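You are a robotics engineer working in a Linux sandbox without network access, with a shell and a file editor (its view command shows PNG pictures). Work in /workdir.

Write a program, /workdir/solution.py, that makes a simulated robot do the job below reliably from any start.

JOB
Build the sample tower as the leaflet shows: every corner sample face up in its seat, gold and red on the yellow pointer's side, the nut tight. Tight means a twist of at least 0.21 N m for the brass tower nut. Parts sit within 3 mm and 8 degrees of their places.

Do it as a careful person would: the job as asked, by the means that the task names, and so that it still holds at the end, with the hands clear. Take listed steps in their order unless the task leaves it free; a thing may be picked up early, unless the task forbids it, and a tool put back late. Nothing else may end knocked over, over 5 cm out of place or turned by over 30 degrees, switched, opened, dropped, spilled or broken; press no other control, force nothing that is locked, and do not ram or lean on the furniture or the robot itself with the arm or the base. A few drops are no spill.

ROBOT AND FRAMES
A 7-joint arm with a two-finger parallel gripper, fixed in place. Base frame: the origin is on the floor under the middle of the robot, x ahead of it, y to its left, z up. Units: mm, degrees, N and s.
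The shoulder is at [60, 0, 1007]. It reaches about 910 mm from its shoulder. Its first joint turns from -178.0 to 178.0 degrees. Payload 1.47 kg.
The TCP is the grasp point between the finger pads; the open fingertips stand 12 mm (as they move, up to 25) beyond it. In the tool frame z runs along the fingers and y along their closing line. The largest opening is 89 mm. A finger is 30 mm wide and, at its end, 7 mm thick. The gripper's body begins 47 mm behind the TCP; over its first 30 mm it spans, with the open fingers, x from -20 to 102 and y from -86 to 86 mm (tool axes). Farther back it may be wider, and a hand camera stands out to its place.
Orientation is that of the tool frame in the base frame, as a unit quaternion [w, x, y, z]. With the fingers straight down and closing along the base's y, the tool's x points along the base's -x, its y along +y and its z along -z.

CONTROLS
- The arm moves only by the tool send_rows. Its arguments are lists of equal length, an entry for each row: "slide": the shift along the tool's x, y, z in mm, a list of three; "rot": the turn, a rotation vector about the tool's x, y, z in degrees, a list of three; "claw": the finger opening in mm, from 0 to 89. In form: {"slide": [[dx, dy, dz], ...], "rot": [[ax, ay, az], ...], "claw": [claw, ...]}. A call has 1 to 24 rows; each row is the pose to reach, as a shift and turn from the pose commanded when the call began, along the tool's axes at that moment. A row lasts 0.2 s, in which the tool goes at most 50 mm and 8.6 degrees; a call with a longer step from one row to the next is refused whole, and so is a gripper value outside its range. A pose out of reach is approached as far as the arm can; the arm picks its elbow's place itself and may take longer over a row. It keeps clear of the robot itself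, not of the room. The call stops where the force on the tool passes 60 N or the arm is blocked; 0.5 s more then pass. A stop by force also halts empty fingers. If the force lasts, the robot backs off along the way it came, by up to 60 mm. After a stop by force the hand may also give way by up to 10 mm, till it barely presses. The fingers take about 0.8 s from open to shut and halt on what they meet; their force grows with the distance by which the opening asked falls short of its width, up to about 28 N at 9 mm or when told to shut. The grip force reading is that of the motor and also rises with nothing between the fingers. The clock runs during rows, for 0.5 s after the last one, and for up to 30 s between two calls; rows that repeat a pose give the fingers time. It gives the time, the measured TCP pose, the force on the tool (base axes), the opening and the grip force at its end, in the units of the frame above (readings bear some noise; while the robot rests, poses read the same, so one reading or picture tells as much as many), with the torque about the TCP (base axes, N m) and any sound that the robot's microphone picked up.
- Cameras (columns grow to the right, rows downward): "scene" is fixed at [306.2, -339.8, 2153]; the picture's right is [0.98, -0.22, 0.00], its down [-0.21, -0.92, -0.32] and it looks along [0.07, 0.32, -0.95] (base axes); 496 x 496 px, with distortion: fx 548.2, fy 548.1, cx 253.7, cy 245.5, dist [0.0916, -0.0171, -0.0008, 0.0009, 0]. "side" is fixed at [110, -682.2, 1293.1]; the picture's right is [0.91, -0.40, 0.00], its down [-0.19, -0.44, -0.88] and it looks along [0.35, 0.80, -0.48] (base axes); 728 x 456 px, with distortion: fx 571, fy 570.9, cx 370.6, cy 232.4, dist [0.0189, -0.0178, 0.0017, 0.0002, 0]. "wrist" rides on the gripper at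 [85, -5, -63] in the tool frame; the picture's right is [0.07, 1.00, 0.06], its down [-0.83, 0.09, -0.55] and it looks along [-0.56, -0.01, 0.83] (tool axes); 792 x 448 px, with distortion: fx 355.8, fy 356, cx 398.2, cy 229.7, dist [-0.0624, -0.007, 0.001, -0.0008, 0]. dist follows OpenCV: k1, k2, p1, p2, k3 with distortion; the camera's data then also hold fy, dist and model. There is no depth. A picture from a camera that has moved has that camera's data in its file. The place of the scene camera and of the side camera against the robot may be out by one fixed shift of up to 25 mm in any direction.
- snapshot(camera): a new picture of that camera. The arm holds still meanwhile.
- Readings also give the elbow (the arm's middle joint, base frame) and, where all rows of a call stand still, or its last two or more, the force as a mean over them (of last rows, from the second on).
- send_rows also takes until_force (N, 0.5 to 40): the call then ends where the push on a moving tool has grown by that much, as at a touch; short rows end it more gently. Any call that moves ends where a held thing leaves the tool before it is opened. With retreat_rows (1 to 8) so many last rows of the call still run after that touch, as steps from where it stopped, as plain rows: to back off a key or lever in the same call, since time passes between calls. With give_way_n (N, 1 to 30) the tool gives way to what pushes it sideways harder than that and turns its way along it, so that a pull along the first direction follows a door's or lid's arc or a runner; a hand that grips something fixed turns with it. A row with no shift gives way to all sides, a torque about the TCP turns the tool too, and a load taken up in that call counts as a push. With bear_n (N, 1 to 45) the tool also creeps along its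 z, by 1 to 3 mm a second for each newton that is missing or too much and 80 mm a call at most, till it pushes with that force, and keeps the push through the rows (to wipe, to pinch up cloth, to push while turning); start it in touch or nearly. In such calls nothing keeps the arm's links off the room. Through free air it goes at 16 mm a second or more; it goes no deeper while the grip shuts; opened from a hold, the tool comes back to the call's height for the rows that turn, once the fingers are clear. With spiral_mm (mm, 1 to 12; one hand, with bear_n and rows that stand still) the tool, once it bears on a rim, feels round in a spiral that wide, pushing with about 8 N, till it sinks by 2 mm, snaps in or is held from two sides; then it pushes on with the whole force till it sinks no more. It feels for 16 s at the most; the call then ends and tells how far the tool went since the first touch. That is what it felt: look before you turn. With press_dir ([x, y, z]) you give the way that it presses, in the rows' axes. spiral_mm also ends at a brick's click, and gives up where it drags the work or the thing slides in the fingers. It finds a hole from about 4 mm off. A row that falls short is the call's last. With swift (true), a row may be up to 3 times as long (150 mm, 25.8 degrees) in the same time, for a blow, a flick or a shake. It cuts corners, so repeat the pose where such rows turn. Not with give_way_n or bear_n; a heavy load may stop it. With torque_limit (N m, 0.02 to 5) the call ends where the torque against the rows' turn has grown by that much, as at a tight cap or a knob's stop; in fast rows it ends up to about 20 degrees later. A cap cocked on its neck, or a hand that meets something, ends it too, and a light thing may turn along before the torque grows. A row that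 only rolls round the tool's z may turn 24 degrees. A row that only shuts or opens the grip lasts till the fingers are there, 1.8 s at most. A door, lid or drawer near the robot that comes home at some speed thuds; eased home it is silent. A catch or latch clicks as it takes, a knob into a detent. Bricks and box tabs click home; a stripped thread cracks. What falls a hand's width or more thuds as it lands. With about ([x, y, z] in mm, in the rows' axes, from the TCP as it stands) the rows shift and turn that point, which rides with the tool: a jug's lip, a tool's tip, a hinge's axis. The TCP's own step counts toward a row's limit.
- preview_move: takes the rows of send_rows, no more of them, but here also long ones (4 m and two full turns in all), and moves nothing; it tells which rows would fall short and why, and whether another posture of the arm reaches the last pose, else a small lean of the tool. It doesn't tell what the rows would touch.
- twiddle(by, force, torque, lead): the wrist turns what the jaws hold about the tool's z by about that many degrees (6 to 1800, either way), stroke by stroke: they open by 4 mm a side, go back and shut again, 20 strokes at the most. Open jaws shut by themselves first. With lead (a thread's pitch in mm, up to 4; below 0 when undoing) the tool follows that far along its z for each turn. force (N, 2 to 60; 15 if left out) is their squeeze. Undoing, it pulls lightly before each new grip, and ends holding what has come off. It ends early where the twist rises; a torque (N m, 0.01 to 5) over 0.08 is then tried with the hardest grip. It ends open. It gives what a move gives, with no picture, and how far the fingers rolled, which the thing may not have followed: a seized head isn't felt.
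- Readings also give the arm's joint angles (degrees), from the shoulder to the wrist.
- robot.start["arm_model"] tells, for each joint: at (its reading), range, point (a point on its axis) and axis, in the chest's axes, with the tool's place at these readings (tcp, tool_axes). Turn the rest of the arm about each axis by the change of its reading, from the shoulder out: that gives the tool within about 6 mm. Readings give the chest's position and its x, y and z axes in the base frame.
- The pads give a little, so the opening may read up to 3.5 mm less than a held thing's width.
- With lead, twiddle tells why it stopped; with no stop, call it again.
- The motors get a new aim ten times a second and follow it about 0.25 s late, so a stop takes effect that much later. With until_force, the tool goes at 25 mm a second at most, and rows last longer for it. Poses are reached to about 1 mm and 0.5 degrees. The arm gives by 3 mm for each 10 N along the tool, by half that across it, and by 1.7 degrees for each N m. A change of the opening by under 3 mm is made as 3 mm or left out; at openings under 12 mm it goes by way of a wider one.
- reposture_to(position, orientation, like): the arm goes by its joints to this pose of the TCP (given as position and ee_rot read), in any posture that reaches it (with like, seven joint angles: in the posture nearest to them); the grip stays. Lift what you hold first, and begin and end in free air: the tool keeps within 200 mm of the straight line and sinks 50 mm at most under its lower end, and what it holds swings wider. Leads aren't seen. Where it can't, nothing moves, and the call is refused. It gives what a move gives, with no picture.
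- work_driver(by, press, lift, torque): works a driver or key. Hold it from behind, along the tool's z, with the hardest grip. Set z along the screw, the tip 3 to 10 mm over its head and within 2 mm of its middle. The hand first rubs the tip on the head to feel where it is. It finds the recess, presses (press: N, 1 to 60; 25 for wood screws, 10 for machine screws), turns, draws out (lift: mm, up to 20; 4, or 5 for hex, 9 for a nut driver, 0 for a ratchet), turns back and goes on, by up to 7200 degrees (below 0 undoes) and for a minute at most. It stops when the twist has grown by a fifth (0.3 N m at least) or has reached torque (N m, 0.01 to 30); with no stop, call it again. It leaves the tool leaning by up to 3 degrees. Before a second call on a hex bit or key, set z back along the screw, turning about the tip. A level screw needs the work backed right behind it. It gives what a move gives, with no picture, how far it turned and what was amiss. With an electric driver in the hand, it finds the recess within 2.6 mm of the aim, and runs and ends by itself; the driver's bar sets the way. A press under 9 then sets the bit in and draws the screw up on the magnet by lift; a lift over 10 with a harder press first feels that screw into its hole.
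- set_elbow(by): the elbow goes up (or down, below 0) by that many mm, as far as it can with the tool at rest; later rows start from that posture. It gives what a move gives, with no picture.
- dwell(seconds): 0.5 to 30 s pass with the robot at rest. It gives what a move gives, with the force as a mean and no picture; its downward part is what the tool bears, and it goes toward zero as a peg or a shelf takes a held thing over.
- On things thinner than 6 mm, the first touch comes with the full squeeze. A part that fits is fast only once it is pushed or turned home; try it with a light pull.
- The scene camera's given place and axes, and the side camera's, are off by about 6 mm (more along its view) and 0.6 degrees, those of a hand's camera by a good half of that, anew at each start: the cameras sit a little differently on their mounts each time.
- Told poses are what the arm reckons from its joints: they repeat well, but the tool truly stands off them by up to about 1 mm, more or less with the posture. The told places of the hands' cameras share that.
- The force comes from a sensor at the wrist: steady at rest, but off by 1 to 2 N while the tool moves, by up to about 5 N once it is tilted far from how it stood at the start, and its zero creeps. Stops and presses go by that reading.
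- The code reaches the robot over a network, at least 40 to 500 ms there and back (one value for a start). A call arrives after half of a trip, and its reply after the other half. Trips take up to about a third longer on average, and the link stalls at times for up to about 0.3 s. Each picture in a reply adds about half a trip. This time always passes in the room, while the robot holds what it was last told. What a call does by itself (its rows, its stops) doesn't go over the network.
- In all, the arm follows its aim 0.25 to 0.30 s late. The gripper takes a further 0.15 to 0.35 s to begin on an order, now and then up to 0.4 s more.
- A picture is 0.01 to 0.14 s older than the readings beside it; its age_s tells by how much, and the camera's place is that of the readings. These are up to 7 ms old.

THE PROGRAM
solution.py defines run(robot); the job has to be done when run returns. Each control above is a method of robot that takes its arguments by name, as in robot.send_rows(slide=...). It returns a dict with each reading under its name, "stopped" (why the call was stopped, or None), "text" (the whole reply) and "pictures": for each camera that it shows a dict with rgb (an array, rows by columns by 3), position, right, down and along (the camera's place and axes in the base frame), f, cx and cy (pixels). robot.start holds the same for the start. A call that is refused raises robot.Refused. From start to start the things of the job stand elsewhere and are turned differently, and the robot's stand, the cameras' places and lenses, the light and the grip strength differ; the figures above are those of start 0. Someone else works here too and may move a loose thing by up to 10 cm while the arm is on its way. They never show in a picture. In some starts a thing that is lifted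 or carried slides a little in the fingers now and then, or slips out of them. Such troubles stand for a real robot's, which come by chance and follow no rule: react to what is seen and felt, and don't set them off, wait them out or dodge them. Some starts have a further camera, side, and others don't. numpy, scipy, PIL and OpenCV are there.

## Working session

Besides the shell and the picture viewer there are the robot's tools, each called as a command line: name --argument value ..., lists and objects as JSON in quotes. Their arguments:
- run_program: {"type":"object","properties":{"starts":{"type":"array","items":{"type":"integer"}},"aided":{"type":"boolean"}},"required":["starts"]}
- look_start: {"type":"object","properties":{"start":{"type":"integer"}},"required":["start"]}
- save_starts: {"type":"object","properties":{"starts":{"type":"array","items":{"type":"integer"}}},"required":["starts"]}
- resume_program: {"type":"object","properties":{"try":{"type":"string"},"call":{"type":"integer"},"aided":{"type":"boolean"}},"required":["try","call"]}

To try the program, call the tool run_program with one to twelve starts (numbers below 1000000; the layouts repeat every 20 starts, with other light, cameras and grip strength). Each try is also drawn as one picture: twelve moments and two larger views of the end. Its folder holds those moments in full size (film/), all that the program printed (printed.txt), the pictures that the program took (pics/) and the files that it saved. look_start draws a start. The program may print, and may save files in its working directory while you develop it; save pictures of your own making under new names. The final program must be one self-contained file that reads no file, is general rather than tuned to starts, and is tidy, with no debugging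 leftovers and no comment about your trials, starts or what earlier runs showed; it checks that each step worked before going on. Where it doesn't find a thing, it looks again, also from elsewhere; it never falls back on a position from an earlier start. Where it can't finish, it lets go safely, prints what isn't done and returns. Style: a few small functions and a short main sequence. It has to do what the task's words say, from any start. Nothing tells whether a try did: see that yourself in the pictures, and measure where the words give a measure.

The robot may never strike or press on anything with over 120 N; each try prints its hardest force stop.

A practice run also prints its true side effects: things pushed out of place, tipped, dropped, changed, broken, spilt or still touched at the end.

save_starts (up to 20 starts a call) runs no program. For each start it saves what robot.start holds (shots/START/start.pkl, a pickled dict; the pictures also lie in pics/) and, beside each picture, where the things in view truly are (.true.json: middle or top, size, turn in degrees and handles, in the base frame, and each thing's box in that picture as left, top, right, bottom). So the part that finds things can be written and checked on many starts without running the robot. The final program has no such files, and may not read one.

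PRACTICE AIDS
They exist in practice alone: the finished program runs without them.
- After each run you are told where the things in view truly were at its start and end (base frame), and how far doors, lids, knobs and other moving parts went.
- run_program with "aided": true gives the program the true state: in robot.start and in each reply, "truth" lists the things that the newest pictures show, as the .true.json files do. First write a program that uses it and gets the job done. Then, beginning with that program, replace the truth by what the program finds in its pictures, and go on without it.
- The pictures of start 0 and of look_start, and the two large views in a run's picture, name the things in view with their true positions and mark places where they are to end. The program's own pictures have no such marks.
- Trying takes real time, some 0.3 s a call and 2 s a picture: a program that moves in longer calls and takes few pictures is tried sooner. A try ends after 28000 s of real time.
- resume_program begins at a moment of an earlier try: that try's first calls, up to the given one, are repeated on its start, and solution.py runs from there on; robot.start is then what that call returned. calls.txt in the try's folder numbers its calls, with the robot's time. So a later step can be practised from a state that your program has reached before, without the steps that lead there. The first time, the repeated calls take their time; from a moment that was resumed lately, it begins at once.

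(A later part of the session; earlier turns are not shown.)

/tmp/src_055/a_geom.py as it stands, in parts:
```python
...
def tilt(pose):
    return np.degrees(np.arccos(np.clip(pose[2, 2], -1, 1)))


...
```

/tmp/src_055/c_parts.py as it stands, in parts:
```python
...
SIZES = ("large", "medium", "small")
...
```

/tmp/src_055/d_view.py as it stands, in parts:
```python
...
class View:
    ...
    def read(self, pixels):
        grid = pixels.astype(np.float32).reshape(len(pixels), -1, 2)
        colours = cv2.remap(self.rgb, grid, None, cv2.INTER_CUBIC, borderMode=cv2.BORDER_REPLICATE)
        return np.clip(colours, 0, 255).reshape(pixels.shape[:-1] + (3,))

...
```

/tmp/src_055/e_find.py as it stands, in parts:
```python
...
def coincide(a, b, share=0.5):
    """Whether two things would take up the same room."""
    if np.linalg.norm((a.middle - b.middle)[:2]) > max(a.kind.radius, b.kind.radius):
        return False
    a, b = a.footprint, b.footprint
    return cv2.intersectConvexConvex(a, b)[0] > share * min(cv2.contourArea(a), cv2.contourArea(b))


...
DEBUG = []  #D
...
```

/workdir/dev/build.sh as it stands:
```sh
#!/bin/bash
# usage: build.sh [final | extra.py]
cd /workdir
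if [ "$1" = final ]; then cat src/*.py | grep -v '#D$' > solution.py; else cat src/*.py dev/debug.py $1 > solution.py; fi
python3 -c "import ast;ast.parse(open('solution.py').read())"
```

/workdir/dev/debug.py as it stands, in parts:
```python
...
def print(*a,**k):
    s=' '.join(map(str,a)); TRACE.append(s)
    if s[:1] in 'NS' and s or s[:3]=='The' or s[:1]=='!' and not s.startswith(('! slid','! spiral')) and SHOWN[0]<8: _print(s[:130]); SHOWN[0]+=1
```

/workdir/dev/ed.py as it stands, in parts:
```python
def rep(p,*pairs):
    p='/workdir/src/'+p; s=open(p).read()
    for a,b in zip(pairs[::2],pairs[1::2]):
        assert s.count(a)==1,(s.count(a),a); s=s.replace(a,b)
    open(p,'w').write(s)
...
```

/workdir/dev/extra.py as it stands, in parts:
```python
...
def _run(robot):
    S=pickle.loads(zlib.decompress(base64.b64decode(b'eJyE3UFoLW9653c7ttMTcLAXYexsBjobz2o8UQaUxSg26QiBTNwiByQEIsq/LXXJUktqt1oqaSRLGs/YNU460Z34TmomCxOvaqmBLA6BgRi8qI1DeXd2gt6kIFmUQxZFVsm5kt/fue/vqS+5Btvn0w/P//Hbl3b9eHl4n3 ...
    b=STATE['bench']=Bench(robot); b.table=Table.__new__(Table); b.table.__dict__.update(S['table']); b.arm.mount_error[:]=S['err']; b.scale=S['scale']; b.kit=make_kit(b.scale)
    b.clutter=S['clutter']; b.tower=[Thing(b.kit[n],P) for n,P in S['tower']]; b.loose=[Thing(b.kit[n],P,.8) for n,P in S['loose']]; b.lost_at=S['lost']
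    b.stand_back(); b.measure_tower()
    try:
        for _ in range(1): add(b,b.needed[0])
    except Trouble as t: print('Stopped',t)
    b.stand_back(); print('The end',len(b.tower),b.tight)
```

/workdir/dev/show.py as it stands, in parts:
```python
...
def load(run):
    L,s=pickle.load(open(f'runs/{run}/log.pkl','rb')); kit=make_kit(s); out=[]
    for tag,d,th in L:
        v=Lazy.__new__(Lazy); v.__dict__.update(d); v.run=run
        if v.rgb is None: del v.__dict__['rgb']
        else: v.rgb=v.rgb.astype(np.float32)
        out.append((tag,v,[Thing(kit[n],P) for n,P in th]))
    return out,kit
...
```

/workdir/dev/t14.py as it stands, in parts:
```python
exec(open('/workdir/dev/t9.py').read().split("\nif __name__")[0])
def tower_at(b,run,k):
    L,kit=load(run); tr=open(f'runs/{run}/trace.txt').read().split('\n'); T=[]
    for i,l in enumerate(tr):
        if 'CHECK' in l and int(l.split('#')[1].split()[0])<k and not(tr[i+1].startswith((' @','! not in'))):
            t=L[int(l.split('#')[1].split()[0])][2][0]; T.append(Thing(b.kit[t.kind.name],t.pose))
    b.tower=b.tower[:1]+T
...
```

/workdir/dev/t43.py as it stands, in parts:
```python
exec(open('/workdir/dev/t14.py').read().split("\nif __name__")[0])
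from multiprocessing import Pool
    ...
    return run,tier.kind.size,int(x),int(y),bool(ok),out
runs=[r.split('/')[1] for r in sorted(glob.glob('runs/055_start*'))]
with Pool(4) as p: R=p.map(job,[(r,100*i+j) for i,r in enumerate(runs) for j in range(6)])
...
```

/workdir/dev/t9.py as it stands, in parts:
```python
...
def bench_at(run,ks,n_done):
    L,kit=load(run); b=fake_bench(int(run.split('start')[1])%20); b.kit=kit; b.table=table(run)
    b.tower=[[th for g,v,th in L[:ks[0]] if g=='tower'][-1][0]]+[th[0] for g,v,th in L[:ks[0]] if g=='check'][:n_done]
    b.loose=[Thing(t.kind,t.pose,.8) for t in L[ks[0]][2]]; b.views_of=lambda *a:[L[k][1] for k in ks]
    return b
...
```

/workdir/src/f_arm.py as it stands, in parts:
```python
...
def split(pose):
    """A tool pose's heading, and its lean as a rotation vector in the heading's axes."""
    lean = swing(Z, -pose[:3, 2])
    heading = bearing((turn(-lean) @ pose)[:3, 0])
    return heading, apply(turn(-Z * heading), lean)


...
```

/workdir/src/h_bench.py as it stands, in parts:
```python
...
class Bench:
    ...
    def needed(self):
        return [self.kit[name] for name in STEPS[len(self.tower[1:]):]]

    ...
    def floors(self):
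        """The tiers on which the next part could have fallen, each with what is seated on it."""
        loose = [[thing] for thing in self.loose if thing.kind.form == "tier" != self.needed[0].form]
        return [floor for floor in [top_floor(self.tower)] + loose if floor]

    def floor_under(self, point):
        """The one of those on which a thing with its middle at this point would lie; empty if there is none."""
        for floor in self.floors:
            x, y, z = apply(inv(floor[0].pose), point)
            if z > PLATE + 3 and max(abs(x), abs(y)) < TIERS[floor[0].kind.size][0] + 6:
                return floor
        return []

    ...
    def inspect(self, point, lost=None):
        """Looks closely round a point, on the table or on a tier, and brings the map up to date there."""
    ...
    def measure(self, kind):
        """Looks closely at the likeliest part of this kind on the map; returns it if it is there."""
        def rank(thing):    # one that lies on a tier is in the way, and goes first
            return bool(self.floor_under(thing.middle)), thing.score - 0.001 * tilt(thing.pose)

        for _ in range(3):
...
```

```bash
cd /workdir && cut -c1-160 runs/056_start1113/trace.txt; python3 dev/resume.py 055_start1113 155 2 395 428 && sed -i "s/b.lost_at=S\['lost'\]/b.lost_at=S['lost']+[t.middle for t,*_ in b.floors]*len(S['lost'])/" dev/extra.py dev/resume.py && dev/build.sh dev/extra.py; sed -n '442,448p' runs/055_start1113/calls.txt
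```

```text
  tower [ 0.3 -0.4 -0.4  0.   0.   0.5] 0.81 0.79 #1 @7
 inspect [200.5 552.  751.4] 14 / 14 #3 @12
sleeve at [200.5 551.9 739.5] tilt 0.00 0.90 @12
  plan 0.17 25.23 inf @12
  pre [-1.  -0.4  0.3  0.   0.   0. ] 0.70 room 14.94 #4 @15
  down None [-0.1  0.7 -0.2 -0.1 -0.3 -0.1] [58. 53. 10. 74. 19. 78. 43.] @16
  route [  0  15  15  15  15  15 120 180 180 180 180 180 180] 0.00 5 @18
  inhand [ 0.   0.5  0.8 -0.  -0.  -0. ] 0.90 23.50 #5 @20
  rod [ 1.1 -0.9  0.1] 0.70 #6 @20
  lower False [-0.6  1.2 -1.2  0.2  0.1  0.3] [0.1 1.1 0.1] @21
  lower True [ -0.8   0.2 118.9   0.2   0.1   0.3] [0.2 0.8 0.1] @22
  lower True [ -0.8   0.2 119.    0.2   0.1   0.3] [0.3 1.  0. ] @23
! spiral None [  0.    0.1 -80.2] [0.3 1.  0.3] @24
  lower True [-0.9 -0.   1.1 -0.3 -0.1 -0.2] [-0.6  1.7  0.7] @25
  tower [-0.3  0.2 -0.2  0.   0.  -0.3] 0.80 0.75 #8 @32
  CHECK [ 0.7  0.2  0.4 -0.1 -0.5  0.1] 0.73 0.50 #9 @32
The end 8 False
13 ['sleeve', 'small tier'] 7
442 1001.1 s send_rows
443 1004.2 s send_rows
444 1006.0 s dwell
445 1007.8 s send_rows
446 1012.8 s send_rows
447 1015.5 s send_rows
448 1017.2 s send_rows
```

resume_program --try "055_start1113" --call 446

```text
start 1113: the program ran to its end; ended at 1536 s after 208 calls; force stops 0; side effects: tower sleeve0 was dropped, not set down; picture: runs/057_start1113/film.png
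truly, at the start (base frame, mm): tower foot middle [465.0, 246.0, 828.0], turned -75.0 degrees; black sleeve middle [182.0, 603.0, 752.0], turned 145.0 degrees; large tier middle [455.0, 606.0, 752.0], turned 113.0 degrees; large gold corner sample middle [498.0, 107.0, 749.0], turned -52.0 degrees; large red corner sample middle [651.0, 108.0, 749.0], turned -179.0 degrees; large blue corner sample middle [576.0, 107.0, 749.0], turned -20.0 degrees; large white corner sample middle [405.0, 70.0, 749.0], turned 111.0 degrees; black sleeve middle [200.0, 553.0, 752.0], turned -4.0 degrees; medium tier middle [316.0, 393.0, 752.0], turned -151.0 degrees; medium gold corner sample middle [433.0, -72.0, 749.0], turned -90.0 degrees; medium red corner sample middle [664.0, -6.0, 749.0], turned -73.0 degrees; medium blue corner sample middle [512.0, -12.0, 749.0], turned -36.0 degrees; medium white corner sample middle [593.0, -47.0, 749.0], turned -75.0 degrees; black sleeve middle [231.0, 515.0, 752.0], turned -161.0 degrees; small tier middle [481.0, 428.0, 752.0], turned -90.0 degrees; small gold corner sample middle [381.0, -135.0, 748.0], turned -50.0 degrees
truly, at the end (base frame, mm): tower foot middle [465.0, 246.0, 828.0], turned -75.0 degrees; black sleeve middle [479.0, 250.0, 853.0], turned 69.0 degrees; large tier middle [479.0, 250.0, 783.0], turned 105.0 degrees; large gold corner sample middle [424.0, 282.0, 786.0], turned -75.0 degrees; large red corner sample middle [448.0, 196.0, 786.0], turned 15.0 degrees; large blue corner sample middle [534.0, 220.0, 786.0], turned 105.0 degrees; large white corner sample middle [510.0, 306.0, 786.0], turned -165.0 degrees; black sleeve middle [478.0, 250.0, 807.0], turned -38.0 degrees; medium tier middle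 [478.0, 250.0, 830.0], turned -165.0 degrees; medium gold corner sample middle [434.0, 275.0, 832.0], turned -74.0 degrees; medium red corner sample middle [453.0, 206.0, 832.0], turned 15.0 degrees; medium blue corner sample middle [522.0, 225.0, 832.0], turned 106.0 degrees; medium white corner sample middle [504.0, 295.0, 832.0], turned -165.0 degrees; small tier middle [478.0, 250.0, 877.0], turned -165.0 degrees; small gold corner sample middle [381.0, -135.0, 748.0], turned -50.0 degrees; small red corner sample middle [573.0, -142.0, 748.0], turned 89.0 degrees
! not there sleeve [514.1 330.1 754.1] @32
! not there sleeve [245.3 248.1 756.5] @37
! not there sleeve [190.3 369.6 753.3] @41
! overview for sleeve @41
! not there sleeve [206.6 334.9 753.7] @65
! not there sleeve [219.6 288.8 752.5] @87
! overview for sleeve @100
! not there sleeve [214.7 286.6 752.7] @131
The end 15 False
wall 334 cpu 71
```

```bash
cd /workdir && cut -c1-160 runs/057_start1113/trace.txt
```

```text
  tower [ 0.1  0.  -0.6  0.   0.  -0.3] 0.75 0.80 #1 @9
 inspect [395.  428.  740.3] 8 / 8 #3 @14
 inspect [478.6 250.  830.2] 8 / 8 #5 @20
 inspect [481.5 427.6 751.8] 8 / 8 #7 @26
 inspect [514.1 330.1 754.1] 8 / 8 #9 @32
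! not there sleeve [514.1 330.1 754.1] @32
 inspect [245.3 248.1 756.5] 8 / 8 #11 @37
! not there sleeve [245.3 248.1 756.5] @37
 inspect [190.3 369.6 753.3] 8 / 8 #13 @41
! not there sleeve [190.3 369.6 753.3] @41
! overview for sleeve @41
 inspect [206.6 334.9 753.7] 8 / 8 #15 @65
! not there sleeve [206.6 334.9 753.7] @65
 inspect [478.5 220.  829.6] 7 / 8 #17 @71
 inspect [481.5 397.6 752.6] 7 / 8 #19 @76
 inspect [352.7 282.8 740. ] 8 / 8 #21 @82
 inspect [219.6 288.8 752.5] 8 / 8 #23 @87
! not there sleeve [219.6 288.8 752.5] @87
 inspect [512.  123.7 740. ] 7 / 8 #25 @94
 inspect [570.2 341.2 740. ] 7 / 8 #27 @100
! overview for sleeve @100
 inspect [214.7 286.6 752.7] 8 / 8 #29 @131
! not there sleeve [214.7 286.6 752.7] @131
 inspect [478.5 280.  829.6] 7 / 8 #31 @137
 inspect [481.5 457.6 752.3] 7 / 8 #33 @142
 inspect [386.4 157.3 740. ] 8 / 8 #35 @148
 inspect [298.7   8.1 751.6] 8 / 8 #37 @155
! not there sleeve [298.7   8.1 751.6] @155
 inspect [603.9 215.6 740. ] 8 / 8 #39 @162
 inspect [724.9 454.4 752.4] 8 / 8 #41 @167
! not there sleeve [724.9 454.4 752.4] @167
 inspect [444.6 374.8 740. ] 7 / 8 #43 @173
Trouble with the sleeve: the sleeve was not found
! 1449.90 sleeve : the sleeve was not found [455. 396. 853.] 88.80 @173
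  tower [-0.1  0.1 -0.2  0.   0.  -0.1] 0.71 0.80 #45 @182
  CHECK [-1.   0.7  1.1  0.7  0.3  0.1] 0.87 0.68 #46 @182
 inspect [481.4 427.8 752.1] 7 / 7 #48 @188
small tier at [481.5 427.7 740.4] tilt 0.00 0.85 @188
  plan 0.24 25.23 inf @188
  pre [ 0.1  0.3 -0.1 -0.1 -0.  -0.2] 0.89 room 30.00 #49 @192
  down None [-0.5  0.1  0.7 -0.2 -0.1  0.2] [ 67.  33. -18. 114. -56.  21. -76.] @193
  route [0 0 0 0 0 0 0 0 0 0 0 0 0 0] 225.00 5 @195
  inhand [-0.4  0.3  1.1  0.  -0.1 -0.1] 0.87 25.20 #50 @198
  lower False [ 0.1 -0.6  0.  -0.1  0.3  0. ] [ 0.1  0.6 -0.6] @199
  lower True [-0.7  0.7  2.4  0.  -0.2 -0.4] [-0.4  1.4  0.8] @200
  inhand [-0.1  0.5  0.7 -0.  -0.2 -0. ] 0.87 25.20 #51 @201
  on rod 0.81 #52 @201
  tower [ 0.2 -0.2  0.4  0.   0.  -0.2] 0.82 0.85 #54 @207
  CHECK [-0.  -0.   0.7 -0.1  0.1 -0.1] 0.84 0.50 #55 @207
The end 15 False
```

```bash
cd /workdir && sed -n 8,16p runs/055_start1101/trace.txt | cut -c1-150; python3 dev/resume.py 055_start1101 22 2 393 351 && dev/build.sh dev/extra.py; sed -n '71,77p' runs/055_start1101/calls.txt
```

```text
  down None [ 1.  -0.4 -0.2  0.   0.  -0.1] [ 71.  49.  25.  83. -56.  74. -47.] @69
  route [  0   0  15  15  15  15  15  15  15 195 195 195 195 195 195] 0.00 5 @71
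Trouble with the sleeve: the arm did not get where it should (stopped in row 13: the held thing left the tool; the commanded pose is now the measured 
! 147.00 sleeve : the arm did not get where it should (stopped in row 13: the held thing [393. 351. 973.] 0.00 @72
  tower [-0.  -0.2 -0.   0.   0.   0.2] 0.89 0.89 #23 @80
  CHECK [ 0.4 -0.1 -0.1 -0.1 -0.1 -0. ] 0.47 0.68 #24 @80
 @80
 inspect [396.8 346.6 748. ] 20 / 20 #26 @85
 inspect [431.5 165.3 768.5] 20 / 20 #28 @92
1 ['sleeve', 'large tier'] 17
71 143.5 s send_rows
72 147.0 s send_rows
73 148.9 s dwell
74 150.8 s send_rows
75 155.2 s send_rows
76 157.9 s send_rows
77 159.5 s send_rows
```

resume_program --try "055_start1101" --call 75

```text
start 1101: the program ran to its end; ended at 381 s after 93 calls; force stops 0; side effects: none; picture: runs/058_start1101/film.png
truly, at the start (base frame, mm): tower foot middle [418.0, 158.0, 838.0], turned -63.0 degrees; black sleeve middle [198.0, 588.0, 759.0], turned -118.0 degrees; large tier middle [434.0, 528.0, 759.0], turned 85.0 degrees; large gold corner sample middle [388.0, -37.0, 757.0], turned 152.0 degrees; large red corner sample middle [581.0, 34.0, 757.0], turned 1.0 degrees; large blue corner sample middle [487.0, 17.0, 757.0], turned -56.0 degrees; large white corner sample middle [303.0, -8.0, 757.0], turned 146.0 degrees; black sleeve middle [208.0, 524.0, 759.0], turned 36.0 degrees; medium tier middle [267.0, 357.0, 759.0], turned 98.0 degrees; medium gold corner sample middle [357.0, -131.0, 756.0], turned -39.0 degrees; medium red corner sample middle [557.0, -78.0, 756.0], turned 8.0 degrees; medium blue corner sample middle [501.0, -139.0, 756.0], turned -51.0 degrees; medium white corner sample middle [427.0, -123.0, 756.0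], turned -39.0 degrees; black sleeve middle [205.0, 466.0, 759.0], turned 122.0 degrees; small tier middle [434.0, 353.0, 759.0], turned 155.0 degrees; small gold corner sample middle [451.0, -202.0, 756.0], turned -71.0 degrees
truly, at the end (base frame, mm): tower foot middle [418.0, 158.0, 838.0], turned -63.0 degrees; black sleeve middle [235.0, 478.0, 759.0], turned 79.0 degrees; large tier middle [431.0, 164.0, 793.0], turned 26.0 degrees; large gold corner sample middle [388.0, -37.0, 757.0], turned 152.0 degrees; large red corner sample middle [581.0, 34.0, 757.0], turned 1.0 degrees; large blue corner sample middle [487.0, 17.0, 757.0], turned -56.0 degrees; large white corner sample middle [303.0, -8.0, 757.0], turned 146.0 degrees; black sleeve middle [208.0, 524.0, 759.0], turned 36.0 degrees; medium tier middle [267.0, 357.0, 759.0], turned 98.0 degrees; medium gold corner sample middle [357.0, -131.0, 756.0], turned -39.0 degrees; medium red corner sample middle [557.0, -78.0, 756.0], turned 8.0 degrees; medium blue corner sample middle [501.0, -139.0, 756.0], turned -51.0 degrees; medium white corner sample middle [427.0, -123.0, 756.0], turned -39.0 degrees; black sleeve middle [432.0, 165.0, 769.0], turned 45.0 degrees; small tier middle [435.0, 353.0, 759.0], turned 154.0 degrees; small gold corner sample middle [451.0, -202.0, 756.0], turned -71.0 degrees
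! regrasp sleeve 90.00 90.00 [210.  474.  760.8] [ 0.  0. 38.] @28
The end 3 False
wall 169 cpu 17
```

```bash
cd /workdir && cut -c1-160 runs/058_start1101/trace.txt | head -60
```

```text
  tower [-0.1 -0.2  0.1  0.   0.   0.1] 0.90 0.89 #1 @7
 inspect [393. 351. 748.] 17 / 20 #3 @12
 inspect [267.  357.2 759.7] 17 / 20 #5 @16
 inspect [434.  529.6 760.1] 17 / 20 #7 @20
 inspect [434.7 354.4 760.1] 18 / 20 #9 @24
 inspect [464.5 382.8 765.9] 18 / 20 #11 @28
sleeve at [456.7 373.4 765.8] tilt 90.00 0.86 @28
  plan inf None 2.35 @28
! regrasp sleeve 90.00 90.00 [210.  474.  760.8] [ 0.  0. 38.] @28
  pre [-0.  -0.2 -0.1 -0.  -0.   0.1] 0.89 room 15.14 #12 @31
  down None [-0.8 -0.5 -0.3  0.2  0.2 -0. ] [ 39.  30.   4. 108.  -3.  42.  -5.] @32
  route [  0   0   0   0   0   0   0   0   0   0   0   0 -15] 2.28 5 @34
  lower True [-22.6   0.2  -0.8  -0.2  -0.   -0. ] [-0.2 -0.2  0.6] @36
 inspect [221.1 474.2 783.4] 20 / 20 #14 @43
sleeve at [204.7 466.6 748.1] tilt 0.00 0.88 @43
  plan 0.93 25.65 inf @43
  pre [ 0.5  0.1 -0.1  0.   0.   0. ] 1.00 room 4.47 #15 @47
  down None [-0.9  0.7 -0.2  0.   0.  -0. ] [58. 37.  4. 98. 24. 71. 34.] @48
  route [  0   0   0   0   0  30 120 165 165 165 165 165 165 165] 30.00 5 @50
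  inhand [ 0.  -0.1  0.3  0.   0.   0. ] 0.95 24.50 #16 @53
  rod [ 0.2 -0.8 -0.1] 0.86 #17 @53
  lower False [-0.1  0.2 -0.5  0.2 -0.1 -0.2] [ 0.  -0.2  0. ] @54
  lower True [  0.1   0.4 169.6  -0.3   0.1   0.3] [-0.3 -0.3  0.8] @55
  lower True [  0.1   0.4 169.6  -0.3   0.1   0.3] [-0.2 -0.4  0.6] @56
! spiral None [ -0.3  -0.9 -80.2] [ 0.  -0.1  0. ] @57
  lower True [ 0.5  0.4  1.  -0.1  0.2 -0.4] [-0.3 -0.4  0.8] @58
  tower [ 0.1  0.8  0.   0.   0.  -0.4] 0.88 0.83 #19 @65
  CHECK [-0.3  0.6  0.7  0.3 -0.4  0. ] 0.91 0.50 #20 @65
 inspect [433.9 529.3 760. ] 19 / 19 #22 @70
large tier at [433.4 529.4 747.8] tilt 0.00 0.92 @70
  plan 0.40 25.65 inf @70
  pre [-0.3  0.4 -0.5 -0.  -0.  -0. ] 0.95 room 7.69 #23 @74
  down None [ 0.3  0.3 -0.7 -0.1  0.2  0.1] [ 83.  43. -24.  98. -31.  33. -84.] @75
  route [  0   0   0  15 135 165 180 180 180 180 180 180] 75.00 5 @77
  inhand [ 0.1 -0.6  0.1 -0.2 -0.1 -0. ] 0.91 25.70 #24 @83
  lower False [ 0.   0.1 -0.2  0.  -0.   0.1] [-0.1 -0.3 -1.8] @84
  lower True [ 0.5  0.7  1.4  0.1 -0.1 -0.3] [-0.1 -0.2 -0.4] @85
  inhand [-0.1 -0.4 -0.5 -0.1 -0.1 -0. ] 0.94 25.70 #25 @86
  on rod 0.89 #26 @86
  tower [ 0.4 -0.5  0.1  0.   0.  -0.4] 0.89 0.89 #28 @92
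  CHECK [ 0.  -0.   0.2 -0.  -0.1  0. ] 0.92 0.50 #29 @92
The end 3 False
```

```bash
cd /workdir && cat > dev/t45.py <<'EOF'
exec(open('/workdir/dev/t14.py').read().split("\nif __name__")[0])
from multiprocessing import Pool
say=lambda *a:None
def job(run):
    L,kit=load(run); out=[]; tr=open(f'runs/{run}/trace.txt').read().split('\n'); rng=np.random.default_rng(1)
    for i,l in enumerate(tr):
        if ' tier at ' in l and not l.startswith('large'):
            k=int(tr[i-1].split('#')[1].split()[0]); name=' '.join(l.split(' at ')[0].split()[-2:])
            for kn in ['sleeve']+[f'{s} {c} sample' for s in SIZES[:SIZES.index(name.split()[0])] for c in ('gold',['white','red','blue'][k%3])]:
                b=bench_at(run,(k-1,k),0); kind=b.kit[kn]
                class B(Bench): needed=[kind]
                b.__class__=B; b.loose=[t for t in b.loose if t.kind is not kind]; tier=[t for t in b.loose if t.kind.name==name][0]
                t0=time.time(); b.inspect(tier.middle,kind)
                s=[(round(float(t.score),2),round(tilt(t.pose))) for t in DEBUG if coincide(t,tier,.3)]
                out.append((max(s,default=(0,0)),run,name,kn,round(time.time()-t0)))
    return out
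with Pool(2) as p: R=sum(p.map(job,[r.split('/')[1] for r in sorted(glob.glob('runs/055_start*')) if '1101' not in r and '1113' not in r]),[])
print(len(R),'max time',max(r[4] for r in R))
for r in sorted(R)[::-1][:14]: print(*r)
print(max(r for r in R if r[3]=='sleeve'))
EOF
time timeout 570 python3 dev/t45.py
```

```text
90 max time 12
(0.69, 170) 055_start1108 medium tier large red sample 10
(0.69, 170) 055_start1108 medium tier large gold sample 12
(0.69, 169) 055_start1117 medium tier large gold sample 10
(0.68, 174) 055_start1110 small tier large red sample 7
(0.68, 174) 055_start1110 small tier large gold sample 10
(0.68, 174) 055_start1102 small tier large gold sample 9
(0.68, 171) 055_start1118 medium tier large red sample 4
(0.67, 180) 055_start1102 small tier medium gold sample 10
(0.67, 180) 055_start1102 small tier medium blue sample 5
(0.67, 174) 055_start1102 small tier large blue sample 6
(0.66, 171) 055_start1110 small tier medium red sample 7
(0.66, 171) 055_start1110 small tier medium gold sample 9
(0.65, 180) 055_start1117 small tier large gold sample 4
(0.65, 180) 055_start1108 small tier large gold sample 7
((0.34, 90), '055_start1110', 'small tier', 'sleeve', 2)
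real	4m41.594s
user	8m40.646s
sys	0m0.980s
```

```bash
cd /workdir && cat > /tmp/e5.py <<'EOF'
import sys; sys.path.insert(0,'dev')
from ed import *
rep('h_bench.py',
'''        loose = [[thing] for thing in self.loose if thing.kind.form == "tier" != self.needed[0].form]
''','''        over_loose = self.needed[0].form == "sleeve"    # the samples come from the other side
        loose = [[thing] for thing in self.loose if over_loose and thing.kind.form == "tier"]
''',
'''        def rank(thing):    # one that lies on a tier is in the way, and goes first
            return bool(self.floor_under(thing.middle)), thing.score - 0.001 * tilt(thing.pose)
''','''        def rank(thing):    # a sleeve that lies on a tier is in the way, and goes before the others
            return kind.form == "sleeve" and bool(self.floor_under(thing.middle)), thing.score - tilt(thing.pose) / 1000
''')
EOF
python3 /tmp/e5.py; dev/build.sh final && python3 dev/lint.py; dev/build.sh; rm -rf /tmp/src_059; cp -r src /tmp/src_059
```

```text
undefined ['np']
1847 lines; >140: [] >120: 0
```

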